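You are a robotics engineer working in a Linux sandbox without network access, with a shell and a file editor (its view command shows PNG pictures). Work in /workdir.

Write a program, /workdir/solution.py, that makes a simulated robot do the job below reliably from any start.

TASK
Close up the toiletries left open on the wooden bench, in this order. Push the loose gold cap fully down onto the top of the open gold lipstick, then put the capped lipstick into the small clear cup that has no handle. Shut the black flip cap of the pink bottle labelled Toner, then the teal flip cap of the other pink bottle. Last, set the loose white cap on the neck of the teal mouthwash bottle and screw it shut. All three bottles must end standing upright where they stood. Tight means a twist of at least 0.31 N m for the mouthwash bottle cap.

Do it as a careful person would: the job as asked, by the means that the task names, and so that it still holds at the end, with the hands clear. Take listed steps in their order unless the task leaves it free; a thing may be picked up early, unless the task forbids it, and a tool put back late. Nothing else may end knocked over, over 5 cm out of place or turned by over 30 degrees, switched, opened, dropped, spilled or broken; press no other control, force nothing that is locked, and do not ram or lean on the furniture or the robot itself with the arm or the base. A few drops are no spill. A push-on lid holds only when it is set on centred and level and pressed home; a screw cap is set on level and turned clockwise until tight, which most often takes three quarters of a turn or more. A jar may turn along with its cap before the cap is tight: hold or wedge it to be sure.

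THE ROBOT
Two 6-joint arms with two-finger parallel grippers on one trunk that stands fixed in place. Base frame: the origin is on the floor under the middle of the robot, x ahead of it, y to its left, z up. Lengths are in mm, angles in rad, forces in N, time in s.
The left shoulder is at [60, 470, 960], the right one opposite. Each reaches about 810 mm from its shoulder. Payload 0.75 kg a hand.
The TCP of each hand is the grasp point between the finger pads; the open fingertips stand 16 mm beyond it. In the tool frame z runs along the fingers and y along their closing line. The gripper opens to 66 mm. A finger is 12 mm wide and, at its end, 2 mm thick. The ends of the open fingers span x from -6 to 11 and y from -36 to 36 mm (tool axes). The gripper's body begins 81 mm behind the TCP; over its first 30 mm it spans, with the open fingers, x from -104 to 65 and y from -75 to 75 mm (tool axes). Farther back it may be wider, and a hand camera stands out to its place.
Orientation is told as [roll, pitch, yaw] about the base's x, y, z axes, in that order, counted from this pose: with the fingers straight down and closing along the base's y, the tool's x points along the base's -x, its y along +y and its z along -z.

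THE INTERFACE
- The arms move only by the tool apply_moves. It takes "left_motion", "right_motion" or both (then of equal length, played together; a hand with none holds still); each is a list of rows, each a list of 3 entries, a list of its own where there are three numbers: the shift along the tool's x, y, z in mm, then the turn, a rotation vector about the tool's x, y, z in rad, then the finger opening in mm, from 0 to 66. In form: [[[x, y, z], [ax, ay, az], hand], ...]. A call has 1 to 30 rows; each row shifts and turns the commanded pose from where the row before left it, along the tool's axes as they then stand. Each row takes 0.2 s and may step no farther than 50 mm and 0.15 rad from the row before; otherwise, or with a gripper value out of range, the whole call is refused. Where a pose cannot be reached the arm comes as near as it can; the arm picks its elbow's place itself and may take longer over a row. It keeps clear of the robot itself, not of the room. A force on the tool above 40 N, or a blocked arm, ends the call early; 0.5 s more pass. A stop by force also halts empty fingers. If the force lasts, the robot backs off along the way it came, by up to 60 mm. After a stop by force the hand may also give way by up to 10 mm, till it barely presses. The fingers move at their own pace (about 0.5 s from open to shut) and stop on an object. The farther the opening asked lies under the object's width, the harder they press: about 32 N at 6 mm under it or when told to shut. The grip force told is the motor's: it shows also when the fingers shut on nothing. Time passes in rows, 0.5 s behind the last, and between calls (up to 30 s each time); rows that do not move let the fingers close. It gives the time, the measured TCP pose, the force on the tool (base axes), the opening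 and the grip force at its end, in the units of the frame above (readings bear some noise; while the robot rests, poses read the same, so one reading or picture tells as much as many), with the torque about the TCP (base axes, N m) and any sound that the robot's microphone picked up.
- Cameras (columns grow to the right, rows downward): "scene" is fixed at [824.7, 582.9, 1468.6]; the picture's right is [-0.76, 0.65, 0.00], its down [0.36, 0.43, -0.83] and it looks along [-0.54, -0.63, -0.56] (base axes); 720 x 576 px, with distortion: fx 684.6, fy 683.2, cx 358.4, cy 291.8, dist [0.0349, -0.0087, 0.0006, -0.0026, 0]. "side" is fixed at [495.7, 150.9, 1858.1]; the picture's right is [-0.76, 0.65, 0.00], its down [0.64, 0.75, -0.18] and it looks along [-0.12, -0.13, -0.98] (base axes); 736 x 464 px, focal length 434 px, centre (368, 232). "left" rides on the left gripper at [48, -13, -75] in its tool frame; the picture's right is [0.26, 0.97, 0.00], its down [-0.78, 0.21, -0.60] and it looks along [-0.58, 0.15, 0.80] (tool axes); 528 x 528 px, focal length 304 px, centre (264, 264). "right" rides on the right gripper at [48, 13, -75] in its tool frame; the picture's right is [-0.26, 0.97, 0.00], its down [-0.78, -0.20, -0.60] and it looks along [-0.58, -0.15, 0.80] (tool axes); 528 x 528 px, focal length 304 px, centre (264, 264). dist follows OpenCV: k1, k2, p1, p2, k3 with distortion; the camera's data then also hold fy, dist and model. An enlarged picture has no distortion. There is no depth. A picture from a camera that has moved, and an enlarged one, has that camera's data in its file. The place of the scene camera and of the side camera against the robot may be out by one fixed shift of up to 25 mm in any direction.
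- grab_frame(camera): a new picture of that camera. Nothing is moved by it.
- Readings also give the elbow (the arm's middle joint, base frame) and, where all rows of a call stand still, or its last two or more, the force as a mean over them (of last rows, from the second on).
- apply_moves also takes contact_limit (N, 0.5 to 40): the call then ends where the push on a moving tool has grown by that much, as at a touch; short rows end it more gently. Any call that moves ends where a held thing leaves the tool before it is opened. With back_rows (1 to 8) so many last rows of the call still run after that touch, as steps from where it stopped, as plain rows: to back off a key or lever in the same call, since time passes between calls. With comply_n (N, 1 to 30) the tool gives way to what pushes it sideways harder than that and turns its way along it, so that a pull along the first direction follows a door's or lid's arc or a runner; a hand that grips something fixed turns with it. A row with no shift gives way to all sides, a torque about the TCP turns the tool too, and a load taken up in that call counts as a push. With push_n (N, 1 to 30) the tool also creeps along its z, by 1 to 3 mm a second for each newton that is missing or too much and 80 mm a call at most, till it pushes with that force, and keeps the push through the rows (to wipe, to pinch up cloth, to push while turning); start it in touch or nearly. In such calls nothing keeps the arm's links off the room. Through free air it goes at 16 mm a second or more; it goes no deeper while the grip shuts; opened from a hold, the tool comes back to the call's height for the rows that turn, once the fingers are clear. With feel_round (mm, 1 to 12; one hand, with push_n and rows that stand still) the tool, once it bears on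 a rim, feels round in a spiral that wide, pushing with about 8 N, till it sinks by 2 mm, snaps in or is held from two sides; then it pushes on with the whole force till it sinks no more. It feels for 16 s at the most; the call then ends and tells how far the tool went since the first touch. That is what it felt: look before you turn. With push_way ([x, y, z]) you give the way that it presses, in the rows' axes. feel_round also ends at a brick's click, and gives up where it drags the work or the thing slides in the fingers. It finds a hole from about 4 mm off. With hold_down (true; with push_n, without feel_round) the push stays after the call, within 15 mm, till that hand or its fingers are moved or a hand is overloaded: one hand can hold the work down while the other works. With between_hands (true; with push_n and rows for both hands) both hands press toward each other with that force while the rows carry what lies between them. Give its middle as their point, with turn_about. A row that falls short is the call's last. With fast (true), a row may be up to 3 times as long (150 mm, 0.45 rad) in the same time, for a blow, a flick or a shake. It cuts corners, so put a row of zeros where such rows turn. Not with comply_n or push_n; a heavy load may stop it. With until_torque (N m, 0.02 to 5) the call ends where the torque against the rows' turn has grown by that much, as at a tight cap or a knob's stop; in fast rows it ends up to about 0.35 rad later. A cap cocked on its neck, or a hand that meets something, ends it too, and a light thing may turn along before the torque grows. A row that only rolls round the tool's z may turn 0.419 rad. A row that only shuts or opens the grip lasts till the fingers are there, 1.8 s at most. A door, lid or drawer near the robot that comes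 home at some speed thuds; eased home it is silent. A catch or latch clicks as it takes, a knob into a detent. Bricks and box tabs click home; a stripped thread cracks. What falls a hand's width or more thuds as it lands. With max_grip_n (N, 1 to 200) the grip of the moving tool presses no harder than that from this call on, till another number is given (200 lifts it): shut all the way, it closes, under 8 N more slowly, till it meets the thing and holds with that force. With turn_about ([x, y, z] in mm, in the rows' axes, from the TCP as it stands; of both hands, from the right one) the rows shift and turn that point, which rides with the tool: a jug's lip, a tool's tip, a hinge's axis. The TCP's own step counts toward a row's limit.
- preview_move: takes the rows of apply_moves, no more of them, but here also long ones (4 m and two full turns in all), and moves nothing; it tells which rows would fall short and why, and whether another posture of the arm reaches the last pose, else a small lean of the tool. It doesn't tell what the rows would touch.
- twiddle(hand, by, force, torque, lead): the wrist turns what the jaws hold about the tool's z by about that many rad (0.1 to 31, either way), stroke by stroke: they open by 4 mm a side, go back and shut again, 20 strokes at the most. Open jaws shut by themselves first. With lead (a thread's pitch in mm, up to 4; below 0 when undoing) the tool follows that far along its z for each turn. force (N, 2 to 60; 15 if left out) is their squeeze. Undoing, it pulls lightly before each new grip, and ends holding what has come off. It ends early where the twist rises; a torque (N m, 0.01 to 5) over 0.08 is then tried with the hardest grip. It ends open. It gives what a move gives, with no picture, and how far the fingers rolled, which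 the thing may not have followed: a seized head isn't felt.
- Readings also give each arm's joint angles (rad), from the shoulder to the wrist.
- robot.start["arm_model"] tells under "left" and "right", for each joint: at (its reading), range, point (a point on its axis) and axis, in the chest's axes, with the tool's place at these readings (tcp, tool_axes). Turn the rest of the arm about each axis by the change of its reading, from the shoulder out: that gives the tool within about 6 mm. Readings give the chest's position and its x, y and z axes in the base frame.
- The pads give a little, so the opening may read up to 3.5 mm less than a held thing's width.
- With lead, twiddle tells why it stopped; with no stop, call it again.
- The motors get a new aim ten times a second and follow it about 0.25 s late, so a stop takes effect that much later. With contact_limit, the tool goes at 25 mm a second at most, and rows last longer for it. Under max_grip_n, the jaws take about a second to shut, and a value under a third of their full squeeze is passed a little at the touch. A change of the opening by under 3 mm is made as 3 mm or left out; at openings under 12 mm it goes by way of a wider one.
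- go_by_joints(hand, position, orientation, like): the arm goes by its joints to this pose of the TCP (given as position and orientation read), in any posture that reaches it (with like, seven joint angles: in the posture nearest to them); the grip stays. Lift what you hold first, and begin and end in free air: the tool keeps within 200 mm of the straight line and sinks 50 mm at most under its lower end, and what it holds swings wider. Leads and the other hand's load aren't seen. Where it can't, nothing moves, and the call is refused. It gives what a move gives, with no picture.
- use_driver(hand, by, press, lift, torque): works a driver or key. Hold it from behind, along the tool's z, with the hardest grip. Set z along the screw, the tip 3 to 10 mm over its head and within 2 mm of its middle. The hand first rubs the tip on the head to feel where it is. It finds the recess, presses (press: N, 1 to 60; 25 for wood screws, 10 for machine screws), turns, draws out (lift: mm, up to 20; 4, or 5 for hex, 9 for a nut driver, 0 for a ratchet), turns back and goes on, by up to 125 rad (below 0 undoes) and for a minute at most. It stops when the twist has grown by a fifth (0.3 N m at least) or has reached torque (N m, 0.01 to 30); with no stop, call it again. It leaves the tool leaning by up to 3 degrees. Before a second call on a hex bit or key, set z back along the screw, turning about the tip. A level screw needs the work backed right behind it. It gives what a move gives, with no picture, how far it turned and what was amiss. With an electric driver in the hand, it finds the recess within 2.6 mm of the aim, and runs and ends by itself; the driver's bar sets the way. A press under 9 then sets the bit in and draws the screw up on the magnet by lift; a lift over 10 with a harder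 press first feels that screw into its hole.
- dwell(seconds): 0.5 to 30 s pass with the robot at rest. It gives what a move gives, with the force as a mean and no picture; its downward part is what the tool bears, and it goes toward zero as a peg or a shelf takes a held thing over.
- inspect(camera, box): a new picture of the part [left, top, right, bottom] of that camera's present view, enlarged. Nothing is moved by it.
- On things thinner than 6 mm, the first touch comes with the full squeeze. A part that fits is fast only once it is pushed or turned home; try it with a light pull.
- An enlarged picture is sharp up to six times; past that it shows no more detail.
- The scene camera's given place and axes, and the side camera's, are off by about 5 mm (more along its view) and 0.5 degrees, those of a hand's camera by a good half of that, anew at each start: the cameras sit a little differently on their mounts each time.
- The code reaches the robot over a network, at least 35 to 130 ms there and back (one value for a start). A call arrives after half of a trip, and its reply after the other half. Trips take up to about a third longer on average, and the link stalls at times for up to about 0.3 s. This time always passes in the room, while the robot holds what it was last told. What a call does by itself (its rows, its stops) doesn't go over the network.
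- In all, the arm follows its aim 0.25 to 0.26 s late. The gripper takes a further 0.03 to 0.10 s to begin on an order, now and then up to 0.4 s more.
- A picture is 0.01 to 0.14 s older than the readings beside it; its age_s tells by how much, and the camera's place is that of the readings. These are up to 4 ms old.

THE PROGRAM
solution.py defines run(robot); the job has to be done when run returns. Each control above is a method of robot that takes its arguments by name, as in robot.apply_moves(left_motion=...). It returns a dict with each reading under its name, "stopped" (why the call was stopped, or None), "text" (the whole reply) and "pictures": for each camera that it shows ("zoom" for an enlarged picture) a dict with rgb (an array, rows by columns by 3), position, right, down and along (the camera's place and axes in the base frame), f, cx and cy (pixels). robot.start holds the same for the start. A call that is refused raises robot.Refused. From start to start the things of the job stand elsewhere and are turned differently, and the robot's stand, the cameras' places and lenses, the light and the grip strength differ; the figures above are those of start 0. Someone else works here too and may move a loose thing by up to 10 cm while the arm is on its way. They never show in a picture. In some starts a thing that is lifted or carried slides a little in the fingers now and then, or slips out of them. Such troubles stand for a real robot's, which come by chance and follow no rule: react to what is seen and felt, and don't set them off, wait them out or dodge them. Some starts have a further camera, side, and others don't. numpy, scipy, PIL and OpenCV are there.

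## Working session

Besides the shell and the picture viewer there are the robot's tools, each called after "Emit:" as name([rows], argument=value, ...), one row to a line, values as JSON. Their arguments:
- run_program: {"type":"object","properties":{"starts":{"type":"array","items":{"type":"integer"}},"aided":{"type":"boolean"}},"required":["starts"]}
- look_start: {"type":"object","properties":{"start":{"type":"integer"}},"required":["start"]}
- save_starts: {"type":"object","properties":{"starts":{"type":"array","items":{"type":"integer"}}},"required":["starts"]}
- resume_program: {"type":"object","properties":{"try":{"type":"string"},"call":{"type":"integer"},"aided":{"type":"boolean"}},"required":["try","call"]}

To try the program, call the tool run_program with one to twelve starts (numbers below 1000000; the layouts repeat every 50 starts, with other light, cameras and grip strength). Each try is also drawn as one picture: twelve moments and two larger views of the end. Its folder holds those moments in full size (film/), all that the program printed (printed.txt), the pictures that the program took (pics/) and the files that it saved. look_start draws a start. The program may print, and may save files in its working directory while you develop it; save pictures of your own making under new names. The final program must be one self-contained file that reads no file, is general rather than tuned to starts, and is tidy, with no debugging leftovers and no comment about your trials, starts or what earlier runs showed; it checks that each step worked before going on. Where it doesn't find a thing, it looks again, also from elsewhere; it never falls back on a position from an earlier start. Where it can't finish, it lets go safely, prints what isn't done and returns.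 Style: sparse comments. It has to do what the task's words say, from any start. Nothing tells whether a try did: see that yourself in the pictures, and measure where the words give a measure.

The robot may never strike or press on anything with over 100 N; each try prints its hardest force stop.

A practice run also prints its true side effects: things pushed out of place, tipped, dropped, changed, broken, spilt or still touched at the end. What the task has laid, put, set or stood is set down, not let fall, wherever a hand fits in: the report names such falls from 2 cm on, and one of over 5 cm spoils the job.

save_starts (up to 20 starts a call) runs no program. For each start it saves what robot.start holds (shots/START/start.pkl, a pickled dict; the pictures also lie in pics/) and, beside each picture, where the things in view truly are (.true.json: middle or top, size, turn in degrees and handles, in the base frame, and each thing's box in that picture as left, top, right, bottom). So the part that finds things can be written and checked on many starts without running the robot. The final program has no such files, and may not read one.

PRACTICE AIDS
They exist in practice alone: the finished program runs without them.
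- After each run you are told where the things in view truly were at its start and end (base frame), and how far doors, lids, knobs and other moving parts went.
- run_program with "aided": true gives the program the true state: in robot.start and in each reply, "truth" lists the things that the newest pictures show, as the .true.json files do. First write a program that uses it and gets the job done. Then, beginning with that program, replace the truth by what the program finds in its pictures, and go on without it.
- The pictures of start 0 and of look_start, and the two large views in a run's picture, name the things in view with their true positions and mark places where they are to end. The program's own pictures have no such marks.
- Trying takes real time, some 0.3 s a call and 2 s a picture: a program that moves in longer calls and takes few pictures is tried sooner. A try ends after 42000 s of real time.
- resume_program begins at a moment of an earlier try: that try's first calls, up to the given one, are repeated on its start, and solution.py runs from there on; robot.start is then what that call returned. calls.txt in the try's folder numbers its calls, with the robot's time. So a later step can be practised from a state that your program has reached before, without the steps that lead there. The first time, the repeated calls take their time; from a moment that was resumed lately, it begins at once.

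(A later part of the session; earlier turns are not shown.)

```bash
cd /workdir/dev && sed -n 520,1060p sol.py
```

```text
        for (r0, z0), (r1, z1) in zip(self.outline, self.outline[1:]):
            slope = (r1 - r0) / max(z1 - z0, 1e-6)
            cosine = (r0 + slope * (eye[2] - z0)) / max(norm(eye[:2]), 1e-6)
            count = int((z1 - z0) * norm(unit(eye - UP * z0)[:2]) / spacing)
            if abs(cosine) < 1 and count:
                z = z0 + (np.arange(count) + 0.5) / count * (z1 - z0)
                for a in bearing(eye) + np.arccos(cosine) * np.array([1, -1]):
                    polar.append(np.c_[r0 + slope * (z - z0), z * 0 + a, z])
                    tangents.append(np.tile(unit(flat(a) * slope + UP), (count, 1)))
        (r, a, z), tangents = np.vstack(polar).T, np.vstack(tangents)
        points = np.c_[r * np.cos(a), r * np.sin(a), z]
        shown = ~self.hides(points, eye)
        return p + points[shown] @ R.T, tangents[shown] @ R.T


def shown_edges(shape, p, R, view):
    points, tangents = shape.edges(p, R, view.p)
    uv, normals = view.normals(points, tangents)
    keep = view.shows(uv)
    return points[keep], uv[keep], normals[keep]


def edge_scores(shape, p, R, views, shifts, slack):
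    """How well the pictures' edges run along the shape's for each shift, from -1 to 1, and how many views tell."""
    total, weight = np.zeros(len(shifts)), 0
    for view in views:
        points, _, normals = shown_edges(shape, p, R, view)
        share = len(points) / max(len(shape.edges(p, R, view.p)[0]), 1)
        if share > 0.25:
            found = sample(view.edge_ways(slack * view.scale(points[0])), view.project(points + shifts[:, None]))
            nx, ny = normals.T
            total += share * (found[..., 0] * (nx * nx - ny * ny) + found[..., 1] * 2 * nx * ny).mean(1)
            weight += share
    return total / max(weight, 1e-6), weight


def fit_pose(shape, p, R, views, spread, reaches=(2.0, 1.4, 1.0, 0.6, 0.4, 0.4)):
    """Refine a pose on the pictures' edges. The spread is the doubt in the middle's place and in the tilt."""
    middle, x = p + R[:, 2] * shape.height / 2, np.zeros(5)
    spread = np.asarray(spread, float)

    def moved(x):
        axes = R @ rot([x[3], x[4], 0])
        return middle + R @ x[:3] - axes[:, 2] * shape.height / 2, axes

    for reach in reaches:
        information, pull = np.diag(spread ** -2), -x / spread ** 2
        at, axes = moved(x)
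        for view in views:
            points, uv, normals = shown_edges(shape, at, axes, view)
            if len(points) < 8:
                continue
            scale, own = view.scale(points[0]), (points - at) @ axes
            span = max(reach * scale, 2.0)
            offsets = np.linspace(-1.5, 1.5, 19) * span
            profile = sample(view.levels(span / 6), uv[:, None] + normals[:, None] * offsets[:, None])
            steps = np.linalg.norm(np.gradient(profile, axis=1), axis=2)
            miss, strength = peaks(steps * np.exp(-0.3 * (offsets / span) ** 2), offsets)
            J = jacobian(lambda v: view.project(moved(v)[0] + own @ moved(v)[1].T), x, [0.01] * 3 + [1e-4] * 2)[1]
            J = np.einsum("ni,nij->nj", normals, J)
            weight = strength ** 2 / (strength ** 2 + 0.03 ** 2) / (1 + (2.5 * miss / span) ** 2) / (0.5 + (0.25 * scale) ** 2)
            information, pull = information + J.T * weight @ J, pull + J.T @ (weight * miss)
        x = x + np.linalg.solve(information, pull)
    return moved(x)


def colour_scores(shape, feet, views):
    total, count = np.zeros(len(feet)), 1.0
    for view in views:
        facing = unit((view.p - feet) * [1, 1, 0])
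        for r, z, colour in shape.spots:
            uv = view.project(feet + r * facing + z * UP)
            shown = view.shows(uv) / len(shape.spots)
            total, count = total + shown * view.likeness(colour, uv), count + shown
    return total / count


def refine(shape, foot, views, reach, step):
    """The foot of a standing thing that is within reach of this place, and how well it fits the pictures."""
    steps = np.arange(-reach, reach + 0.1, step)
    shifts = grid(steps, steps, [0])
    scores = edge_scores(shape, foot, LEVEL, views, shifts, 1.2 * step)[0]
    foot = fit_pose(shape, foot + shifts[scores.argmax()], LEVEL, views, [5, 5, 0.01, 1e-4, 1e-4])[0]
    return foot, agreement(shape, foot, LEVEL, views)


def agreement(shape, p, R, views):
    return edge_scores(shape, p, R, views, np.zeros((1, 3)), 0.6)[0][0]


def search(shape, views, middle, reach, hints):
    """Where the thing stands in a rectangle about the middle, or None."""
    xs, ys = (np.arange(-r, r + 1, 4.0) for r in reach)
    feet = middle + grid(xs, ys, [0])
    colours = colour_scores(shape, feet, views)
    table = blur(colours.reshape(len(xs), len(ys)), 0.5 + shape.radius / 25)
    tops = np.flatnonzero(table == cv2.dilate(table, np.ones((7, 7))))
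    found = []
    for foot in [*feet[tops[np.argsort(-table.ravel()[tops])[:8]]], *hints]:
        foot, edges = refine(shape, foot, views, 6 + shape.radius / 4, 1 + shape.radius / 24)
        found.append((edges, colour_scores(shape, foot[None], views)[0], foot))
    edges, colour, foot = max(found, key=lambda f: f[0] + f[1])
    return foot if edges > 0.25 and colour > 0.12 else None


def lid_pose(shape, foot, way, angle):
    """The pose of a flip lid that hinges on the side toward the bearing way."""
    hinge = foot + flat(way) * (shape.outline[-1, 0] + 0.6) + UP * (shape.height + 0.5)
    R = rot_z(way) @ rot_y(angle)
    return hinge - R[:, 0] * (shape.outline[-1, 0] + 0.6), R


def with_lid_down(shape):
    r, top = shape.outline[-1] + [0, 6]
    return Shape(shape.name, [*shape.outline, (r, top)], [*shape.rings[:2], (r - 0.2, top)], shape.spots, 0.48)


def find_lid(shape, foot, views, ways=np.arange(0, 360, 12) * DEG):
    """The bearing of a bottle's hinge and the angle that its lid stands open by."""
    r, _, colour = shape.spots[0]
    lid = Shape("lid", [(r, 0), (r, 5.5)], [(r - 0.3, 0.7), (r - 0.3, 4.8)], [])
    spots = np.array([[0, 0, 2.7], [-12, 0, 2.7], [-6, 11, 2.7], [-6, -11, 2.7]])

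    def score(way, angle, slack):
        p, R = lid_pose(shape, foot, way, angle)
        uv = [(view, view.project(p + spots @ R.T)) for view in views]
        colours = np.concatenate([view.likeness(colour, at)[view.shows(at)] for view, at in uv] + [[0]]).mean()
        return colours + (edge_scores(lid, p, R, views, np.zeros((1, 3)), slack)[0][0] if colours > 0.3 else 0)

    poses = np.vstack([[ways[0], 0], grid(ways, np.arange(10, 151, 10) * DEG)])
    best = max(poses, key=lambda pose: score(*pose, 2.5))
    return max(best + grid(np.arange(-8, 9, 2), np.arange(-6, 7, 3)) * DEG, key=lambda pose: score(*pose, 1.0))


# Colours as against the wood's: log red over green, log green over blue and log green, then the spread of each.
GOLD = (0.21, 0.6, -0.55, 0.1, 0.25, 0.45)
CORAL = (0.68, 0.08, -0.9, 0.22, 0.15, 0.5)
HAZE = (-0.07, -0.1, -0.22, 0.04, 0.05, 0.14)
PINK = (0.23, -0.12, -0.5, 0.11, 0.1, 0.45)
BLACK = (-0.03, -0.1, -1.3, 0.13, 0.16, 0.45)
TEAL = (-0.78, -0.14, -0.35, 0.25, 0.15, 0.6)
MINT = (-0.27, -0.12, -0.45, 0.1, 0.1, 0.35)
WHITE = (-0.14, -0.21, 0.2, 0.06, 0.08, 0.2)

LIPSTICK_CAP = Shape("lipstick cap", [(10.4, 0), (10.4, 45.2), (9.6, 46)], [(10.3, 0), (10, 45.7)],
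                     [(10, 8, GOLD), (10, 22, GOLD), (10, 36, GOLD), (0, 44, GOLD)])
LIPSTICK = Shape("lipstick", [(10.4, 0), (10.4, 27.5), (7.1, 27.6), (7.1, 48.6), (5.8, 48.7), (5.8, 59.5), (1.7, 67.4)],
                 [(10.4, 0), (10.3, 27.4), (7, 48.5), (5.9, 49), (5.8, 59.5), (1.7, 67.4)],
                 [(10, 25, GOLD), (7, 38, GOLD), (5, 54, CORAL), (3, 60, CORAL)])
CUP = Shape("rinsing cup", [(29.5, 0), (31.4, 10), (36.2, 95)], [(36, 95), (33.3, 95), (27.5, 5)],
            [(0, 10, HAZE), (31, 20, HAZE), (33, 50, HAZE), (35, 80, HAZE), (-20, 70, HAZE)], 0.42, 0)
TONER = Shape("toner bottle", [(21, 0), (21, 114), (16.4, 122), (16.4, 141.5)], [(20, 0), (16.5, 122), (16.2, 141.5)],
              [(16.4, 132, BLACK), (0, 140, BLACK), (21, 8, PINK), (21, 82, PINK), (21, 100, PINK)], 0.52)
CLEANSER = Shape("cleanser bottle", [(22, 0), (22, 121), (17.3, 129), (17.3, 148.3)],
                 [(21, 0), (17.3, 129), (17.1, 148.3), (3, 148.5)],
                 [(17.3, 139, TEAL), (8, 148, TEAL), (22, 8, PINK), (22, 90, PINK), (22, 105, PINK)], 0.52)
MOUTHWASH = Shape("mouthwash bottle", [(30.2, 0), (30.2, 124), (28, 132), (21, 141), (11.7, 149), (11.7, 168)],
                  [(28, 0), (14.5, 152), (11.5, 152), (11.8, 168)],
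                  [(30, 12, MINT), (30, 34, GOLD), (27, 133, MINT), (20, 141, MINT), (13, 152, WHITE)], 0.6, 124)
SCREW_CAP = Shape("mouthwash bottle cap", [(14.6, 0), (14.5, 15.8)], [(14.6, 0), (14.3, 15.8)],
                  [(0, 16, WHITE), (10, 16, WHITE), (-10, 16, WHITE)])
CAPPED_LIPSTICK = Shape("capped lipstick", [(10.4, 0), (10.4, 72.8), (9.6, 73.6)], [(10.4, 0), (10, 73.3)],
                        [(10, 26, GOLD), (10, 45, GOLD), (10, 64, GOLD), (0, 72, GOLD)])
CAP_ON_NECK = Shape(SCREW_CAP.name, SCREW_CAP.outline, [(14.5, -6.5), *SCREW_CAP.rings], SCREW_CAP.spots)
CAPPED_MOUTHWASH = Shape(MOUTHWASH.name, [*MOUTHWASH.outline[:-1], (11.7, 158.2), (14.6, 158.3), (14.5, 174)],
                         [(28, 0), (14.5, 152), (14.6, 158.3), (14.3, 174)], MOUTHWASH.spots, 0.4, 124)


# ---------------------------------------------------------------- moving

FAST, STEADY, SLOW = 38.0, 14.0, 5.0
LEAST_BEND = 0.15


class Arm:
    """One arm, moved in world coordinates with its joints' friction made up for. Paces are in mm a row."""
    SLACK = np.array([0.6, 0.6, 0.6, 1.0, 1.0, 5.0]) * 1e-3
    STIR = np.array([0, 7, 3, 0, 1, 0]) * 1e-3
    STIFFNESS = np.array([43, 265, 227, 10.6, 37, 10.4])

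    def __init__(self, cell, side):
        self.cell, self.side, self.calibration = cell, side, cell.calibration
        self.shoulder = self.calibration.shoulder[side]
        self.signs = np.array([-1, 1, 1, -1, 1, -1] if side == "left" else [1] * 6)
        self.grip, self.held, self.load = OPEN, None, 0.0
        self.drag = np.zeros((2, 6))
        self.read(cell.robot.start)
        self.aim, self.anchored = self.q.copy(), False

    def read(self, reply):
        key = self.side + "_"
        near = np.delete(reply[key + "joint angles"], 2) * self.signs
        R = Rotation.from_euler("xyz", reply[key + "orientation"]).as_matrix() * [-1, 1, -1]
        q = inverse(reply[key + "position"] - self.shoulder, R, near)
        self.q = near if q is None or abs(q - near).max() > 0.05 else q
        self.opening = reply[key + "opening"]
        self.moment = np.array(reply[key + "moment"])

    @property
    def pose(self):
        return self.calibration.body(self.side, self.q)[:2]

    def point(self, on_tool):
        p, R = self.pose
        return p + R @ on_tool

    def slopes(self, on_tool):
        """Where a point of the tool is, and how each joint moves it."""
        def place(q):
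            p, R = self.calibration.body(self.side, q)[:2]
            return p + R @ on_tool

        return jacobian(place, self.q, np.full(6, 1e-4))

    def heading(self, point):
        return bearing(point - self.shoulder)

    def solve(self, point, R, on_tool=PINCH):
        """Joint readings that put a point of the tool there, or None where that is not comfortably in reach."""
        q = self.calibration.joints(self.side, point - R @ on_tool, R, np.zeros(6))
        return q if q is not None and (q > JOINT_LOW).all() and (q < JOINT_HIGH).all() else None

    def shape(self, q, opening=None):
        """The arm and what it holds, as points with radii."""
        p, R, elbow, wrist = self.calibration.body(self.side, q)
        hand = [fingers(self.opening if opening is None else opening), PALM]
        if self.held:
            hand.append(self.held.at + self.held.shape.skin @ self.held.axes.T)
        hand = p + np.vstack(hand) @ R.T
        links = np.vstack([np.linspace(wrist, elbow, 9)[1:], np.linspace(elbow, self.shoulder, 5)[1:]])
        return np.vstack([hand, links]), np.r_[np.zeros(len(hand)), 50, 55, 55, 50, [42] * 8]

    def lag(self, q, way=0):
        """Reading less aim for joints that rise (1), fall (-1) or rest in the middle of their friction band (0)."""
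        reach = norm(forward(q)[3][:2])
        rising, falling = np.array([[-2.2, 5, 0, -3, -1, -3], [1, 0.088 * reach, 12, 3.5, 3, 1.5]]) * 1e-3 + self.drag
        lever = jacobian(lambda q: forward(q)[0], q, np.full(6, 1e-4))[1][2] if self.load else 0
        return (rising + falling) / 2 + way * (rising - falling) / 2 - self.load * lever * 1e-3 / self.STIFFNESS

    def rows(self, aim, pace):
        """Rows that take the commanded pose on to these joint angles."""
        probe = [forward(q)[:2] for q in np.linspace(self.aim, aim, 5)]
        need = max(max(norm(b[0] - a[0]), 300 * norm(rotvec(a[1].T @ b[1]))) for a, b in zip(probe, probe[1:]))
        poses = [forward(q)[:2] for q in np.linspace(self.aim, aim, int(4 * need / pace) + 2)]
        self.aim = aim
        return [[(R.T @ (p_next - p)).tolist(), rotvec(R.T @ R_next).tolist(), self.grip]
                for (p, R), (p_next, R_next) in zip(poses, poses[1:])]

    def still(self, count):
        return [[[0.0] * 3, [0.0] * 3, self.grip]] * count

    def send(self, rows):
        anchored, self.anchored = self.anchored, False
        for i in range(0, len(rows), 30):
            reply = self.cell.take(self.cell.robot.apply_moves(**{self.side + "_motion": rows[i:i + 30]}))
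            if reply["stopped"] or "out of reach" in reply["text"]:
                self.aim = self.q.copy()
                raise Trouble(f"the {self.side} arm was stopped: {reply['stopped'] or 'out of reach'}")
        self.anchored = anchored

    def follow(self, path, pace=FAST, free=True):
        """Pass through these joint readings, then rest in the middle of the friction bands."""
        rows, passed, way, idle = [], self.q, np.zeros(6), self.aim

        def aim(q, edge):
            return np.where(way == 0, idle, q - self.lag(q, way * edge))

        for q in path:
            moves = abs(q - passed) > self.SLACK
            turns = moves & (np.sign(q - passed) != way)
            way = np.where(moves, np.sign(q - passed), way)
            if turns.any():
                rows += self.rows(aim(passed, 0.8), FAST)
            passed = np.where(moves, q, passed)
            # The controller ignores very small steps, so an idle shoulder is stirred within its friction band.
            rows += self.rows(aim(passed, 1) - self.STIR * (way[1] == 0), pace)
        self.send(rows + self.still(2) + self.rows(aim(passed, 0), FAST))
        if norm(forward(self.q)[0] - forward(passed)[0]) > 30:
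            self.aim, self.anchored = self.q.copy(), False
            raise Trouble(f"the {self.side} arm did not get there")
        if free:
            self.drag += 0.4 * np.clip(self.q - passed, -0.01, 0.01) * np.array([way > 0, way < 0])

    def relax(self):
        self.send(self.rows(self.q - self.lag(self.q), STEADY) + self.still(1))

    def anchor(self, q):
        """In free air, go by the joints to these nearby readings; the commanded pose is then known."""
        aim = q - self.lag(q)
        p, R = forward(aim)[:2]
        self.anchored = False
        self.cell.take(self.cell.robot.go_by_joints(
            hand=self.side, position=(p + self.shoulder).tolist(), like=np.insert(aim * self.signs, 2, 0).tolist(),
            orientation=Rotation.from_matrix(R * [-1, 1, -1]).as_euler("xyz").tolist()))
        self.aim, self.anchored = aim, True

        self.grip = float(opening)
        self.send(self.still(2))

    def spans(self, thing):
        """Whether the fingers stand as far apart as they would on this thing; it and the pads give a little."""
        return 1.6 * thing.shape.radius < self.opening < 2 * thing.shape.radius + 3

    def grasp(self, thing):
        self.set_grip(0)
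        if not self.spans(thing):
            raise Trouble(f"the {self.side} hand missed the {thing.shape.name}")
        p, R = self.pose
        thing.at, thing.axes = (thing.foot - p) @ R * [1, 0, 1], rot_y(np.arctan2(R[2, 0], R[2, 2]))
        thing.foot, self.held = None, thing

    def release(self, opening):
        self.relax()
        if self.held:
            self.held.foot = self.point(self.held.at) * [1, 1, 0] + UP * self.calibration.bench
            self.held.at, self.held = None, None
        self.set_grip(opening)

    def roll(self, angle):
        self.send(self.rows(self.aim + np.eye(6)[5] * angle, 42))

    def glide(self, target, R, on_tool=PINCH, pace=STEADY, free=True):
        """Take a point of the tool straight to the target."""
        start, axes, q, path = self.point(on_tool), self.pose[1], self.q, []
        turn = rotvec(axes.T @ R)
        for t in np.linspace(0, 1, int(max(norm(target - start), 200 * norm(turn)) / 12) + 2)[1:]:
            between = axes @ rot(t * turn)
            q = self.calibration.joints(self.side, start + t * (target - start) - between @ on_tool, between, q)
            if q is None:
                raise Trouble(f"the {self.side} arm cannot reach there")
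            path.append(q)
        self.follow(path, pace, free)

    def settle(self, target, R, on_tool=PINCH, tolerance=0.8, rise=1.5, slant=UP):
        """Bring a point of the tool onto the slanting line through the target; the last bit is left to waist and wrist."""
        for _ in range(10):
            at, J = self.slopes(on_tool)
            miss = target - at
            aside = (miss - slant * miss[2])[:2]
            if abs(miss[2]) > rise or norm(aside) > max(2.5, tolerance) or norm(rotvec(R.T @ self.pose[1])) > 1.2 * DEG:
                self.glide(target, R, on_tool, SLOW if norm(miss) < 30 else STEADY)
            elif norm(aside) > tolerance:
                step = np.zeros(6)
                step[[0, 4]] = np.linalg.lstsq((J - np.outer(slant, J[2]))[:2, [0, 4]], aside, rcond=0.1)[0]
                self.follow([self.q + step])
            else:
                return

    def dip(self, on_tool, depth):
        """Lower the hand by the shoulder alone."""
        J = self.slopes(on_tool)[1]
        self.follow([self.q - np.eye(6)[1] * depth / J[2, 1]], 3, free=False)

    def rise(self, height):
        """Go up, and toward the shoulder where the arm is too stretched for that."""
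        at, R = self.point(PINCH), self.pose[1]
        for inward in np.linspace(0, 1.5 * height, 13):
            target = at + UP * height - flat(self.heading(at)) * inward
            if self.calibration.joints(self.side, target - R @ PINCH, R, self.q) is not None:
                return self.glide(target - flat(self.heading(at)) * min(inward, 3), R, free=False)

    def bear_down(self, on_tool, force, q):
        """Aim so far beyond these joint readings that a point of the tool pushes down with this force."""
        lead = -force * self.slopes(on_tool)[1][2] * 1e-3 / self.STIFFNESS
        self.send(self.rows(q + lead - self.lag(q, np.clip(lead * 300, -1, 1)), STEADY) + self.still(force < 18))

    def press(self, on_tool, spot, forces, sound):
        """Push straight down on the spot harder and harder; tells whether the sound was heard."""
        start, height, bias = self.q, self.point(on_tool)[2], np.zeros(6)
        for force in forces:
            at, J = self.slopes(on_tool)
            if sound in self.cell.heard or norm((spot - at)[:2]) > 10 or at[2] < spot[2] - 5:
                break
            bias[[0, 3, 4]] += 0.6 * np.linalg.lstsq(J[:2, [0, 3, 4]], (spot - at)[:2], rcond=0.1)[0]
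            bias[1] += (at[2] - height - J[2] @ bias) / J[2, 1]
            try:
                self.bear_down(on_tool, force, start + bias)
            except Trouble:
                break
        self.relax()
        return sound in self.cell.heard

    def route(self, goal, margin):
        """A path of joint readings to the goal that keeps clear of everything and mostly above it, or None."""
        ends = self.q, goal
        least = [min(margin, self.cell.clearance(self, q) - 1) for q in ends]
        lowest, highest = np.min([JOINT_LOW - 0.2, *ends], 0), np.max([JOINT_HIGH + 0.06, *ends], 0)
        safe = self.calibration.bench + TALLEST + 20 + (self.held.shape.height if self.held else 0)

        def along(corners, step):
            return [q for a, b in zip(corners, corners[1:]) for q in np.linspace(a, b, int(abs(b - a).max() / step) + 2)]

        def cost(corners):
            tips = np.array([forward(q)[0] for q in along(corners, 0.25)]) + self.shoulder
            low = np.clip(safe - (tips[1:, 2] + tips[:-1, 2]) / 2, 0, 60) / 60
            return (np.linalg.norm(np.diff(corners, axis=0) * [3, 3, 2, 1, 1, 0.5], axis=1).sum()
                    + low @ np.linalg.norm(np.diff(tips[:, :2], axis=0), axis=1) / 50)

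        def free(corners):
            path = along(corners, 0.04)
            for q in path[2::5] + path:
                need = min([margin] + [gap + 60 * abs(q - end).max() for gap, end in zip(least, ends)])
                if (q < lowest).any() or (q > highest).any() or self.cell.clearance(self, q) < need:
                    return False
            return all(abs(q[4]) > LEAST_BEND for q in corners[1:-1])

        lifts = [np.array([0, -a, b, 0, -c, 0]) for a, b, c in grid([0.08, 0.18, 0.32, 0.5], [0, 0.15], [0, 0.25])]
        plans = [[]] + [[end + lift] for lift in lifts for end in (*ends, (self.q + goal) / 2)]
        plans += [[self.q + a, goal + b] for a in lifts[::2] for b in lifts[::2]]
        plans += [[self.q + a, np.r_[(self.q + a)[:3], (goal + a)[3:]], goal + a] for a in lifts]
        plans += [[self.q + a, np.r_[(goal + a)[:3], (self.q + a)[3:]], goal + a] for a in lifts]
        return next((plan[1:] for plan in sorted(([self.q] + plan + [goal] for plan in plans), key=cost) if free(plan)), None)

    def travel(self, target, R, on_tool=PINCH):
        goal = self.solve(target, R, on_tool)
        if goal is None:
            raise Trouble(f"the {self.side} arm cannot reach there")
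        if not self.anchored:
            self.anchor(self.q)
        path = self.route(goal, 28) or self.route(goal, 14)
        if path is None:
            raise Trouble(f"the {self.side} arm has no clear way")
        self.calibration.play[self.side] = np.zeros(9)
        last = ([self.q] + path)[-2]
        ease = goal + (last - goal) * min(0.5, 0.03 / max(abs(last - goal).max(), 1e-6))
        corners, leg, pace = [self.q] + path[:-1] + [ease, goal], [], 26 if self.held else FAST
        for a, b in zip(corners, corners[1:]):
            if a[4] * b[4] < 0:
                # Rows cannot take the wrist through its straight pose.
                before, after = (a + (b - a) * np.clip((abs(a[4]) + s * LEAST_BEND) / abs(b[4] - a[4]), 0, 1) for s in (-1, 1))
                self.follow(leg + [before], pace)
                self.anchor(after)
                leg = []
            leg.append(b)
        self.follow(leg, pace)

    def shoot(self):
        self.cell.take(self.cell.robot.dwell(seconds=0.5))
        return self.cell.robot.grab_frame(camera=self.side)["pictures"][self.side]

    def view(self, picture):
        view = View(picture, *self.calibration.camera_pose(self.side, self.q))
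        p, R = self.pose
        for finger in np.split(fingers(self.opening), 2):
            view.hide(p + finger @ R.T)
        return view

    def look(self):
        """A picture from the hand, its pose checked against the wood grain."""
        picture = self.shoot()
        self.calibration.sight(self.side, self.q, picture)
        return self.view(picture)

    def zoom(self, view, points):
        """An enlarged picture of that part of the view which holds the points."""
        uv = view.project(points)
        half = np.clip(np.ptp(uv, axis=0).max() * 0.6 + 6, 44, view.size.min() / 2)
        middle = np.clip((uv.min(0) + uv.max(0)) / 2, half, view.size - half)
        box = [int(v) for v in np.r_[middle - half, middle + half]]
        return self.view(self.cell.robot.inspect(camera=self.side, box=box)["pictures"]["zoom"])


# ---------------------------------------------------------------- the bench and what is on it

TALLEST, NECK_SEAT, LID_LOW = 190.0, 158.5, 41 * DEG
# x, y (mirrored for the right hand), height, turn, lean, roll
SURVEY = np.array([(300, 300, 244, 0, 0, 0), (330, 130, 244, 0, 0.05, -0.6), (430, 250, 234, 1.3, 0.3, 1.2),
                   (310, 20, 244, 0, 0.35, 0.3), (470, 60, 249, 0, 0.55, -1.9), (480, 230, 244, 0, 0.2, -2.3),
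                   (420, 330, 239, -1.0, 0.45, 0.2)])


class Thing:
    """Stands on the bench at its foot, or is held with its foot and axes (at, axes) in the tool's frame."""

    def __init__(self, shape):
        self.shape, self.foot, self.lid, self.at, self.axes = shape, None, None, None, None
        self.home, self.base, self.seen, self.strictness = None, None, False, 1.0

    @property
    def lean(self):
        return angle_between(self.axes[:, 2], -UP)

    def visit(self, heights, opening, *others):
        return [self.above(height) for height in heights], opening, (self, *others)

    def require(self):
        if self.foot is None or not self.seen:
            raise Trouble(f"the {self.shape.name} was not found")

    def above(self, height):
        self.require()
        return self.foot + UP * height

    def over_lid(self, forward, height):
        """A point this far in front of a flip lid's hinge and this high above it."""
        return self.above(self.shape.height + 0.5 + height) + flat(self.lid[0]) * (self.shape.outline[-1, 0] + 0.6 - forward)

    def posts(self):
        """Upright cylinders (x, y, radius, top) that enclose it."""
        outline = self.shape.outline
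        posts = [[*self.foot[:2], max(a[0], b[0]), self.foot[2] + b[1]] for a, b in zip(outline, outline[1:])]
        if self.lid is not None:
            p, R = lid_pose(self.shape, self.foot, *self.lid)
            for x, y in ((-19, 0), (-12, 12), (-12, -12), (0, 15), (0, -15), (0, 0)):
                at = p + R @ [x, y, 3]
                posts.append([at[0], at[1], 6, at[2] + 3])
        return posts


class Cell:
    def __init__(self, robot):
        self.robot, self.calibration, self.heard = robot, Calibration(robot.start), []
        self.arms = [Arm(self, side) for side in SIDES]
        self.things = [Thing(shape) for shape in (LIPSTICK_CAP, LIPSTICK, CUP, TONER, CLEANSER, MOUTHWASH, SCREW_CAP)]
        self.surveys, self.blanket, self.nearest = 0, TALLEST, np.inf

    def take(self, reply):
        for arm in self.arms:
            arm.read(reply)
        if reply.get("heard"):
            self.heard += re.findall("[a-z]+", str(reply["heard"]))
        return reply

    def posts(self, skip=()):
        standing = [thing for thing in self.things if thing.foot is not None and thing not in skip]
        return np.array([post for thing in standing for post in thing.posts()] + [[0, 0, 0, 0]])

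    def clearance(self, arm, q, opening=None, skip=()):
        """The least gap between an arm and everything else; the bench itself may be approached."""
        points, radii = arm.shape(q, opening)
        over = points[:, 2] - radii - self.calibration.bench
        gap = np.maximum(over + (-self.blanket if self.blanket else 20), 240 - points[:, 0] - radii).min()
        low = over < TALLEST + 50
        if low.any():
            posts = self.posts(skip)
            out, over = cdist(points[low, :2], posts[:, :2]) - posts[:, 2], points[low, 2:] - posts[:, 3]
            gaps = np.hypot(np.maximum(out, 0), np.maximum(over, 0)) + np.minimum(np.maximum(out, over), 0)
            gap = min(gap, (gaps.min(1) - radii[low]).min())
        other = self.arms[arm is self.arms[0]]
        if norm(other.pose[0] - points[0]) < 450:
```

```bash
cd /workdir/dev && sed -n 1060,1592p sol.py
```

```text
        if norm(other.pose[0] - points[0]) < 450:
            theirs, their_radii = other.shape(other.q)
            gap = min(gap, (cdist(points[::-3], theirs[::-3]) - radii[::-3, None] - their_radii[::-3]).min() - 5)
        return gap

    def merit(self, arm, points, R, on_tool=PINCH, opening=None, skip=()):
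        """How good an attitude is for visiting these points: room counts, a straight elbow or wrist counts against it."""
        qs = [arm.solve(point, R, on_tool) for point in points]
        if any(q is None for q in qs):
            return -np.inf
        bends = [q[4] * flat(q[3]) for q in qs]
        bend = np.linalg.norm(bends + [np.mean(bends, 0)], axis=1).min()
        room = min(self.clearance(arm, q, opening, skip) for q in qs) if bend > LEAST_BEND else 0
        strain = max(0, 0.85 - min(q[2] for q in qs)) + max(0, 0.3 - bend)
        return min(room, 18) - 25 * strain if room > 4 else -np.inf

    def attitudes(self, arm, visits):
        """One attitude for each visit (points, opening, things to disregard), all with the same lean, or None."""
        best, chosen = -np.inf, None
        for lean in [arm.held.lean] if arm.held else np.arange(0, 0.9, 0.06):
            if 18 - 15 * lean < best:
                break
            picks = []
            for points, opening, skip in visits:
                pick = -np.inf, None
                for turn in sorted(np.arange(-2.4, 2.41, 0.2), key=abs):
                    cost, R = (1 + 15 * lean) * abs(turn), attitude(arm.heading(points[0]) + turn, lean)
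                    if 18 - cost > pick[0]:
                        pick = max(pick, (self.merit(arm, points, R, PINCH, opening, skip) - cost, R), key=lambda p: p[0])
                picks.append(pick)
            merit = min(pick[0] for pick in picks) - 15 * lean
            if merit > best:
                best, chosen = merit, [pick[1] for pick in picks]
        return chosen

    def plan(self, visits, later=()):
        """A hand and its attitudes for these visits; if possible such that it can go on to the later ones."""
        for tour in ([*visits, *later], visits):
            nearest = sorted(self.arms, key=lambda arm: max(norm(visit[0][0] - arm.shoulder) for visit in tour))
            for arm in [arm for arm in self.arms if arm.held] or nearest:
                chosen = self.attitudes(arm, tour)
                if chosen:
                    return arm, *chosen[:len(visits)]
        raise Trouble("no hand has room to work")

    def park(self, *arms):
        for arm in arms:
            place = arm.shoulder * [1, 1, 0] + [250, 0, self.calibration.bench + 290]
            if norm(arm.point(PINCH) - place) > 30:
                arm.travel(place, attitude(0, 0.25))

    def survey(self):
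        """Look over the bench with all cameras, calibrate on its grain and find the things."""
        calibration, shots = self.calibration, []
        self.blanket, self.surveys = TALLEST, self.surveys + 1
        for arm in self.arms:
            self.park(arm)
            arm.set_grip(OPEN)
        scene = self.robot.grab_frame(camera="scene")["pictures"]["scene"]
        if calibration.map is None:
            h, w = scene["rgb"].shape[:2]
            boxes = [[i * w // 3, j * h // 3, (i + 1) * w // 3, (j + 1) * h // 3] for i in range(3) for j in range(3)]
            calibration.map = BenchMap([self.robot.inspect(camera="scene", box=box)["pictures"]["zoom"] for box in boxes],
                                       calibration.bench)
        for arm in self.arms:
            s, pictures = np.sign(arm.shoulder[1]), []
            for x, y, z, turn, lean, roll in SURVEY + (self.surveys - 1) % 3 * np.array([-12, 25, 0, 0, 0.03, 0.15]):
                point = np.array([x, s * y, calibration.bench + z])
                R = attitude(arm.heading(point) + s * turn, lean, s * roll)
                if arm.solve(point, R) is not None:
                    arm.travel(point, R)
                    pictures.append(arm.shoot())
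                    shots.append((arm, arm.view(pictures[-1]), arm.q))
            if calibration.count(arm.side) == 0:
                calibration.mount[arm.side] = fit_mount(arm.side, pictures, arm.opening)
            self.park(arm)
        for arm, view, q in shots:
            calibration.sight(arm.side, q, view.picture)
        if min(calibration.count(side) for side in SIDES) < 4:
            raise Trouble("the hand cameras could not be matched to the bench")
        for arm, view, q in shots:
            view.p, view.R = calibration.camera_pose(arm.side, q, play=np.zeros(9))
        views = [view for _, view, _ in shots] + [View(scene, *calibration.scene_pose())]
        for thing in self.things:
            if thing.base is None:
                self.find(thing, views)
        for thing in self.things:
            if thing.base:
                thing.foot = thing.base.foot + UP * (NECK_SEAT if thing.shape is CAP_ON_NECK else 0)
        self.nearest = min([self.nearest] + [thing.foot[0] for thing in self.things if thing.foot is not None])
        self.blanket = 0

    def find(self, thing, views):
        bench = self.calibration.bench
        hints = [] if thing.foot is None else [np.r_[thing.foot[:2], bench]]
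        foot = search(thing.shape, views, np.array([480, 30, bench]), (220, 500), hints)
        thing.seen = foot is not None
        if thing.seen:
            thing.foot = foot
        if thing.seen and thing.shape in (TONER, CLEANSER):
            way, angle = find_lid(thing.shape, foot, views)
            thing.lid = (way, angle) if angle > LID_LOW or thing.lid is None else (thing.lid[0], angle)

    def locate(self, arm, thing):
        """Make sure of a standing thing from close by and measure its place, and with it what the hand holds."""
        shape, view = thing.shape, arm.look()
        foot = thing.above(0) * [1, 1, 0] + UP * (self.calibration.bench + (NECK_SEAT if thing.base else 0))
        points = foot + shape.skin[shape.skin[:, 2] > shape.height - 100]
        if arm.held:
            p, R = arm.pose
            load = p + (arm.held.at + arm.held.shape.skin @ arm.held.axes.T) @ R.T
            points = np.vstack([points, load])
            view.hide(load)
        close = arm.zoom(view, points)
        if arm.held:
            self.check_hold(arm, close)
        foot, fit = max((refine(shape, foot, [close], reach, 1) for reach in (2, 6, 16)),
                        key=lambda found: found[1] - norm(found[0] - foot) / 150)
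        if fit * min(0.6 + 10 * colour_scores(shape, foot[None], [view])[0], 1) < shape.least_fit * thing.strictness:
            thing.strictness = 0.7
            raise Trouble(f"the {shape.name} does not show where it was")
        thing.foot = foot
        return view

    def check_hold(self, arm, view):
        """Measure how the held thing sits in the fingers, and hide it from the view."""
        thing, (p, R) = arm.held, arm.pose
        bare = View(view.picture, view.p, view.R)
        shifts = grid(np.arange(-4, 4.1, 1), [0], np.arange(-6, 6.1, 1.5)) @ R.T
        poses = []
        for tilt in np.arange(-0.36, 0.37, 0.06):
            at, axes = p + R @ (PINCH + rot_y(tilt) @ (thing.at - PINCH)), R @ rot_y(tilt) @ thing.axes
            scores = edge_scores(thing.shape, at, axes, [bare], shifts, 0.8)[0] - 0.1 * abs(tilt)
            poses.append((scores.max(), at + shifts[scores.argmax()], axes))
        at, axes = fit_pose(thing.shape, *max(poses, key=lambda pose: pose[0])[1:], [bare], [2, 2, 2, 0.02, 0.05])
        if agreement(thing.shape, at, axes, [bare]) < 0.3:
            raise Trouble(f"the {thing.shape.name} does not sit well in the fingers")
        thing.at, thing.axes = (at - p) @ R, R.T @ axes
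        view.hide(at + thing.shape.skin @ axes.T, margin=3)


# ---------------------------------------------------------------- the job

FINGERTIP = np.array([7.5, 0.0, 15.5])
ROLL_AXIS = np.array([0.0, 0.0, 11.0])
BODY_GRIP = np.array([3.0, 0.0, 6.0])
SLEEVE_TOP, SLEEVE_FOOT, CUP_FLOOR, WAIST = 48.6, 27.6, 5.0, 90.0
# Offsets (outward, sideways) to try when a cap lands on the rim.
PECKS = [(0, 0), (0, 0), (0.7, 0), (-0.7, 0), (0, -0.6), (0, 0.6), (1.3, 0), (-1.3, 0), (0.7, -0.6), (-0.7, 0.6),
         (0.7, 0.6), (-0.7, -0.6), (2, 0), (-2, 0)]
# A fingertip's way over a flip lid, as (in front of the hinge, above it). It rises as it meets the lid, which would
# jam under a sinking finger, and goes back the way it came.
SWIPE = [(-28, 52), (-28, 15), (-4, 27), (7, 24), (14, 20), (19, 17), (7, 23), (-20, 27)]
LID_VIEW, STAND_OFF = (17, 15), FINGERTIP + [0, 0, 72]
PUSHES = (3, 5, 7, 9, 11, 13, 15, 17, 20, 24, 29)
# The cap is tight once it has resisted the lesser twist for a while, or the firm one at all.
TWIST, FIRM_TWIST = 0.35, 0.5
ATTEMPTS = 5


class Job:
    def __init__(self, robot):
        self.cell = Cell(robot)
        self.gold_cap, self.lipstick, self.cup, self.toner, self.cleanser, self.mouthwash, self.white_cap = self.cell.things
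        self.way, self.tight = None, False

    def look_over(self):
        if not self.cell.surveys:
            self.cell.survey()
        for thing in self.cell.things:
            thing.require()

    def pick(self, arm, thing, height, R):
        """Take a standing thing between the fingertips, this far above its foot."""
        arm.set_grip(2 * thing.shape.radius + 22)
        arm.travel(thing.above(thing.shape.height + 60), R)
        self.cell.locate(arm, thing)
        arm.settle(thing.above(thing.shape.height + 14), R, tolerance=3)
        self.cell.locate(arm, thing)
        arm.glide(thing.above(height + 3), R, pace=SLOW)
        arm.settle(thing.above(height), R, rise=1.2)
        thing.home = thing.foot
        arm.grasp(thing)
        arm.rise(25)

    def put_back(self, thing):
        arm, R = self.cell.plan([([thing.home + UP * (thing.shape.height + h) for h in (0, 60)], None, ())])
        arm.travel(thing.home + 60 * UP, R, thing.at)
        arm.settle(thing.home + 6 * UP, R, thing.at)
        arm.glide(thing.home, R, thing.at, SLOW, free=False)
        arm.release(2 * thing.shape.radius + 22)
        arm.rise(50)

    def fit_on(self, arm, base, R, mouth):
        """Lower the held cap over the mouth of a standing thing, and try again where it lands on the rim."""
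        cap, top = arm.held, base.shape.height
        arm.travel(backed_off(base.above(top + 10), R, 30), R, cap.at)
        self.cell.locate(arm, base)
        for out, aside in PECKS:
            R = turn_onto(R @ cap.axes[:, 2], UP) @ R
            arm.settle(base.above(top + (8 if mouth < top else 20)), R, cap.at)
            self.cell.locate(arm, base)
            swing = arm.slopes(cap.at)[1][:, 1]
            start = base.above(mouth) + 4 * swing / swing[2] + rot_z(arm.heading(base.foot)) @ [out, aside, 0]
            arm.glide(start + UP, R, cap.at, SLOW)
            arm.settle(start, R, cap.at, tolerance=0.35, rise=2.7, slant=swing / swing[2])
            arm.dip(cap.at, (arm.point(cap.at) - base.above(mouth - 9))[2])
            if arm.point(cap.at)[2] < base.above(mouth - 4)[2]:
                return R
            arm.rise(10)
        raise Trouble(f"the {cap.shape.name} would not go on")

    def seat(self, arm, base, height, forces, sound):
        """Press the held cap down to its seat at this height on the base."""
        cap = arm.held
        spot = arm.point(cap.at) * [1, 1, 0] + base.above(height) * UP
        if not arm.press(cap.at, spot, forces, sound) and arm.point(cap.at)[2] < spot[2] - 5:
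            raise Trouble(f"the {cap.shape.name} found no seat")

    def push_down(self, arm, thing, R, offset, sound):
        """Press with the closed fingers on a spot of a standing thing until the sound tells that it is home."""
        arm.settle(thing.foot + offset + 5 * UP, R, FINGERTIP, rise=2.5)
        arm.dip(FINGERTIP, 5)
        arm.press(FINGERTIP, thing.foot + offset, PUSHES, sound)
        arm.rise(15)

    def cap_lipstick(self):
        cell, cap, stick = self.cell, self.gold_cap, self.lipstick
        if cap in cell.things:
            visits = [cap.visit((36, 106), 43), stick.visit((64, 144), 26)]
            arm, pick, R = cell.plan(visits, later=[self.cup.visit((75, 175), 26)])
            self.pick(arm, cap, 36, pick)
            R = self.fit_on(arm, stick, R, SLEEVE_TOP)
            arm.glide(arm.point(cap.at) * [1, 1, 0] + stick.above(SLEEVE_FOOT + 1) * UP, R, cap.at, SLOW, free=False)
            self.seat(arm, stick, SLEEVE_FOOT, PUSHES[:7], "snap")
            cell.things.remove(cap)
            stick.shape, stick.home, stick.foot = CAPPED_LIPSTICK, stick.foot, None
            stick.at, stick.axes, arm.held = cap.at - cap.axes[:, 2] * SLEEVE_FOOT, cap.axes, stick
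            if "snap" not in cell.heard:
                arm.release(43)
            arm.rise(25)
        if "snap" not in cell.heard:
            cell.park(*cell.arms)
            arm, R = cell.plan([stick.visit((78, 134), 0)])
            arm.set_grip(0)
            arm.travel(stick.above(114), R)
            cell.locate(arm, stick)
            self.push_down(arm, stick, R, UP * stick.shape.height, "snap")
            cell.park(arm)
        if "snap" not in cell.heard:
            raise Trouble("the lipstick cap did not snap on")

    def place_in_cup(self, arm, R):
        """The lowest place for the held thing's foot at which the fingers clear the cup's wall."""
        load, inside = arm.held, self.cup.shape.outline - [3, 0]
        points = (np.vstack([fingers(27), load.at + load.shape.skin @ load.axes.T]) - load.at) @ R.T
        shifts = grid(np.arange(-18, 19, 1.0), [0], [0]) @ rot_z(bearing(-R[:, 0])).T
        for height in np.arange(CUP_FLOOR, CUP_FLOOR + 45, 2):
            low = points[points[:, 2] + height < inside[-1, 1] + 3]
            gaps = (np.interp(low[:, 2] + height, inside[:, 1], inside[:, 0])
                    - np.linalg.norm(low[:, :2] + shifts[:, None, :2], axis=2)).min(1)
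            if gaps.max() > 1.5:
                return shifts[gaps.argmax()] + UP * height
        raise Trouble("the fingers do not fit into the cup")

    def stow_lipstick(self):
        cell, stick, cup = self.cell, self.lipstick, self.cup
        visit = cup.visit((75, 175), 26)
        if stick.at is None and not stick.base:
            arm, pick, _ = cell.plan([stick.visit((63, 134), 43), visit])
            self.pick(arm, stick, 63, pick)
        arm, R = cell.plan([visit])
        arm.travel(backed_off(cup.above(90), R, 95), R)
        cell.locate(arm, cup)
        if arm.held:
            place = self.place_in_cup(arm, R)
            arm.settle(cup.above(CUP.height + 15) + place * [1, 1, 0], R, stick.at, tolerance=2, rise=3)
            arm.settle(cup.above(CUP.height - 45) + place * [1, 1, 0], R, stick.at, rise=3)
            arm.glide(cup.foot + place + 4 * UP, R, stick.at, SLOW)
            arm.glide(cup.foot + place, R, stick.at, SLOW, free=False)
            arm.release(27)
            stick.base = cup
            arm.rise(50)
            arm.glide(backed_off(cup.above(90), R, 70), R)
        view = arm.look()
        inside = view.project(cup.foot + grid(np.arange(-21, 22, 3), np.arange(-21, 22, 3), [30, 50, 70]))
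        if np.sum(view.likeness(GOLD, inside[view.shows(inside)]) > 0.3) < 20:
            raise Trouble("the lipstick does not show in the cup")

    def plan_swipe(self, bottle):
        """The hand, its attitude and the fingertip that can draw a lid forward without leaning over it."""
        cell, hinge, plans = self.cell, flat(bottle.lid[0]), []
        for arm in cell.arms:
            for lean, turn in grid(np.arange(0.12, 1.35, 0.08), np.arange(-1.2, 1.21, 0.1)):
                R = attitude(arm.heading(bottle.foot) + turn, lean)
                if R[:, 2] @ hinge < 0.12 or unit(R[:2, 2]) @ hinge[:2] < np.cos(52 * DEG):
                    plans.append((15 * lean + (1 + 15 * lean) * abs(turn), arm, R))
        best = -np.inf, None
        for cost, arm, R in sorted(plans, key=lambda plan: plan[0]):
            if 18 - cost < best[0]:
                break
            tip = np.array([5, np.copysign(30, R[:, 1] @ hinge), 15.5])
            merit = cell.merit(arm, [bottle.over_lid(*SWIPE[i]) for i in (0, 1, 5)], R, tip, 60, (bottle,)) - cost
            if merit > best[0]:
                stops = [bottle.over_lid(26, 5), bottle.over_lid(*LID_VIEW) - R @ (STAND_OFF - FINGERTIP)]
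                merit = min(merit, cell.merit(arm, stops, R, FINGERTIP, 0, (bottle,)) - cost)
                best = max(best, (merit, (arm, R, tip)), key=lambda plan: plan[0])
        if best[1] is None:
            raise Trouble(f"there is no room to shut the {bottle.shape.name}")
        return best[1]

    def swipe(self, arm, bottle, R, tip):
        across = np.cross(UP, flat(bottle.lid[0]))
        stops = [bottle.over_lid(*stop) - 4 * across * (across @ R[:, 2]) for stop in SWIPE]
        arm.glide(stops[0], R, tip + [0, 0, 15])
        for stop in stops[:2]:
            arm.settle(stop, R, tip, tolerance=3, rise=3)
        for stop in stops[2:]:
            arm.glide(stop, R, tip, SLOW)
        arm.rise(20)

    def shut_lid(self, bottle):
        cell = self.cell
        bottle.require()
        if bottle.lid is None:
            return
        cell.park(*cell.arms)
        arm, R, tip = self.plan_swipe(bottle)
        viewpoint = bottle.over_lid(*LID_VIEW), R, STAND_OFF
        arm.set_grip(60)
        arm.travel(*viewpoint)
        cell.locate(arm, bottle)
        for _ in range(2):
            if "click" not in cell.heard and bottle.lid[1] > LID_LOW:
                self.swipe(arm, bottle, R, tip)
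                arm.glide(*viewpoint)
                view = cell.locate(arm, bottle)
                bottle.lid = bottle.lid[0], find_lid(bottle.shape, bottle.foot, [view], bottle.lid[:1])[1]
        for forward in (25, 28):
            if "click" not in cell.heard:
                arm.set_grip(0)
                arm.glide(bottle.over_lid(forward - 3, 34), R, FINGERTIP)
                arm.glide(bottle.over_lid(forward, 14), R, FINGERTIP, SLOW)
                self.push_down(arm, bottle, R, bottle.over_lid(forward, 6.6) - bottle.foot, "click")
            arm.glide(*viewpoint)
            if "click" in cell.heard:
                bottle.shape, bottle.lid = with_lid_down(bottle.shape), None
            cell.locate(arm, bottle)
            if bottle.lid is None:
                return
        raise Trouble(f"the lid of the {bottle.shape.name} did not click shut")

    def cap_mouthwash(self):
        cell, cap, bottle = self.cell, self.white_cap, self.mouthwash
        cell.park(*cell.arms)
        visit = bottle.visit((168, 220), 45, cap)
        if cap.base:
            arm, R = cell.plan([visit])
            arm.travel(cap.above(45), R)
        else:
            arm, pick, R = cell.plan([cap.visit((10, 76), 52), visit])
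            self.pick(arm, cap, 2.5 - ((fingers(0) - PINCH) @ pick[2]).min(), pick)
            self.fit_on(arm, bottle, R, MOUTHWASH.height)
            self.seat(arm, bottle, NECK_SEAT, (2, 4), "")
            arm.release(45)
            cap.base, cap.foot = bottle, cap.above(NECK_SEAT)
            cap.shape, bottle.shape = CAP_ON_NECK, CAPPED_MOUTHWASH
            arm.rise(30)
        cell.locate(arm, cap)
        bottle.foot = cap.foot - UP * NECK_SEAT

    def plan_hold(self):
        """The hand that holds the mouthwash bottle, the other, and the bottle's way to where that can turn its cap."""
        cell, bottle, plans = self.cell, self.mouthwash, []
        own, foot = (bottle, self.white_cap), bottle.foot
        posts = cell.posts(own)
        spots = foot + grid(np.arange(-260, 61, 20), np.arange(-200, 401, 20), [0])
        spots = sorted(spots[spots[:, 0] >= min(cell.nearest, foot[0])], key=lambda spot: norm(spot - foot))
        for holder, turner in (cell.arms, cell.arms[::-1]):
            def hold(stop):
                return stop[:3], attitude(holder.heading(stop[:3]) + stop[3], 1.35)

            def room(stop, back=0):
                (place, R), grip = hold(stop), BODY_GRIP + [0, 0, back]
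                q = holder.solve(place + UP * WAIST, R, grip)
                return -np.inf if q is None or q[2] < 0.8 else cell.merit(holder, [place + UP * WAIST], R, grip, OPEN, own)

            def gap(stop):
                return (cdist([stop[:2]], posts[:, :2]) - posts[:, 2]).min()

            def ways(start):
                for spot in spots:
                    top = [spot + UP * h for h in (162, 195)]
                    if cell.merit(turner, top, attitude(turner.heading(spot), 0), ROLL_AXIS, 45, own) > 12:
                        for share in (1, 0.5, 0):
                            end = np.r_[spot, share * start[3]]
                            yield [start, end]
                            yield [start, np.r_[end[0], start[1:]], end]

            merit, turn = max((min(room(np.r_[foot, turn], back) for back in (0, 70)) - 8 * abs(turn), turn)
                              for turn in np.arange(-1.2, 1.21, 0.1))
            for way in ways(np.r_[foot, turn]) if merit > -np.inf else []:
                stops = np.vstack([np.linspace(a, b, 12) for a, b in zip(way, way[1:])])
                if all(gap(stop) >= min(45, gap(foot)) and room(stop) > 6 for stop in stops):
                    plans.append((merit - norm(way[-1][:3] - foot) / 25, holder, turner, [hold(stop) for stop in way]))
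                    break
        if not plans:
            raise Trouble("there is no room to hold the mouthwash bottle")
        return max(plans, key=lambda plan: plan[0])[1:]

    def carry(self, arm, stops):
        """Take the held bottle through these places and attitudes, just clear of the bench, and set it down."""
        at, R = arm.held.at, arm.pose[1]
        start = arm.point(at)
        if norm((stops[-1][0] - start)[:2]) < 6:
            return
        arm.load = 3.0
        for _ in range(4):
            arm.glide(start + 10 * UP, R, at, SLOW, free=False)
            arm.load += 0.3 * (start[2] + 10 - arm.point(at)[2])
        for spot, R in stops:
            R = turn_onto(R @ arm.held.axes[:, 2], UP) @ R
            arm.glide(spot + 10 * UP, R, at, 9)
        arm.settle(spot + 7 * UP, R, at, tolerance=1.5, rise=3)
        arm.glide(spot, R, at, 3, free=False)
        arm.load = 0.0
        arm.relax()

    def let_stand(self, arm):
        """Set the held bottle down as it stood, and draw the hand away."""
        self.carry(arm, self.way[-2::-1])
        arm.release(OPEN)
        self.white_cap.foot = self.mouthwash.above(NECK_SEAT)
        arm.glide(arm.point(BODY_GRIP), arm.pose[1], BODY_GRIP + [0, 0, 70], SLOW)

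    def tighten(self, arm, cap):
        """Turn the cap clockwise, stroke by stroke, until it resists."""
        R = attitude(arm.heading(cap.foot), 0, -2.5)
        arm.set_grip(45)
        arm.travel(cap.above(36), R, ROLL_AXIS)
        self.cell.locate(arm, cap)
        arm.glide(cap.above(9), R, ROLL_AXIS, SLOW)
        twists, excess = [], [0]
        for _ in range(4):
            arm.settle(cap.above(5.5), R, ROLL_AXIS, tolerance=0.5, rise=2.2)
            arm.set_grip(0)
            arm.bear_down(ROLL_AXIS, 2, arm.q)
            while arm.q[5] < 2.5:
                if not arm.spans(cap):
                    raise Trouble("the mouthwash cap does not sit well in the fingers")
                arm.roll(0.14 if excess[-1] < 0.1 else 0.05)
                twists.append(arm.moment[2])
                excess = np.array(twists) - min(np.median(twists[:10]), 0.1)
                if excess[-1] > FIRM_TWIST or np.sum(excess > TWIST) > 7:
                    return arm.release(45)
            arm.release(45)
            arm.roll(-5)
        raise Trouble("the mouthwash cap does not get tight")

    def screw_mouthwash(self):
        cell, bottle, cap = self.cell, self.mouthwash, self.white_cap
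        cell.park(*cell.arms)
        holder, turner, self.way = self.plan_hold()
        R = self.way[0][1]
        holder.set_grip(OPEN)
        holder.travel(bottle.above(WAIST), R, BODY_GRIP + [0, 0, 70])
        cell.locate(holder, bottle)
        holder.settle(bottle.above(WAIST), R, BODY_GRIP + [0, 0, 35], rise=3)
        holder.glide(bottle.above(WAIST), R, BODY_GRIP, SLOW)
        holder.grasp(bottle)
        if not self.tight:
            self.carry(holder, self.way[1:])
            cap.foot = holder.point(bottle.at) + UP * NECK_SEAT
            self.tighten(turner, cap)
            self.tight = True
            turner.rise(30)
            cell.park(turner)
        self.let_stand(holder)
        cell.locate(holder, bottle)
        if norm(bottle.foot - self.way[0][0]) > 12:
            raise Trouble("the mouthwash bottle is not back in its place")

    def let_go(self):
        """Set down what the hands hold and take them away."""
        for arm in sorted(self.cell.arms, key=lambda arm: arm.held is self.mouthwash):
            arm.load = 0.0
            if not (arm.held and arm.spans(arm.held)):
                arm.release(min(max(arm.opening + 12, 27), OPEN))
            if arm.held is self.mouthwash:
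                self.let_stand(arm)
            elif self.cell.clearance(arm, arm.q) < 15:
                arm.relax()
                arm.rise(40)
            if arm.held:
                self.put_back(arm.held)
            self.cell.park(arm)

    def attempt(self, name, step):
        for count in range(ATTEMPTS):
            try:
                if count:
                    self.let_go()
                    self.cell.survey()
                step()
                return True
            except Exception as trouble:
                print(f"{name}: {trouble}")
        return False

    def finish(self):
        for _ in range(ATTEMPTS):
            try:
                return self.let_go()
            except Exception as trouble:
                print(f"take the hands away: {trouble}")

    def run(self):
        steps = [("find the toiletries", self.look_over),
                 ("cap the lipstick", self.cap_lipstick),
                 ("put the lipstick into the cup", self.stow_lipstick),
                 ("shut the toner", lambda: self.shut_lid(self.toner)),
                 ("shut the other pink bottle", lambda: self.shut_lid(self.cleanser)),
                 ("set the cap on the mouthwash", self.cap_mouthwash),
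                 ("screw the mouthwash shut", self.screw_mouthwash)]
        while steps and self.attempt(*steps[0]):
            steps.pop(0)
            self.cell.heard.clear()
        self.finish()
        print("Not done: " + "; ".join(name for name, _ in steps) if steps else "All done.")


def run(robot):
    Job(robot).run()
```

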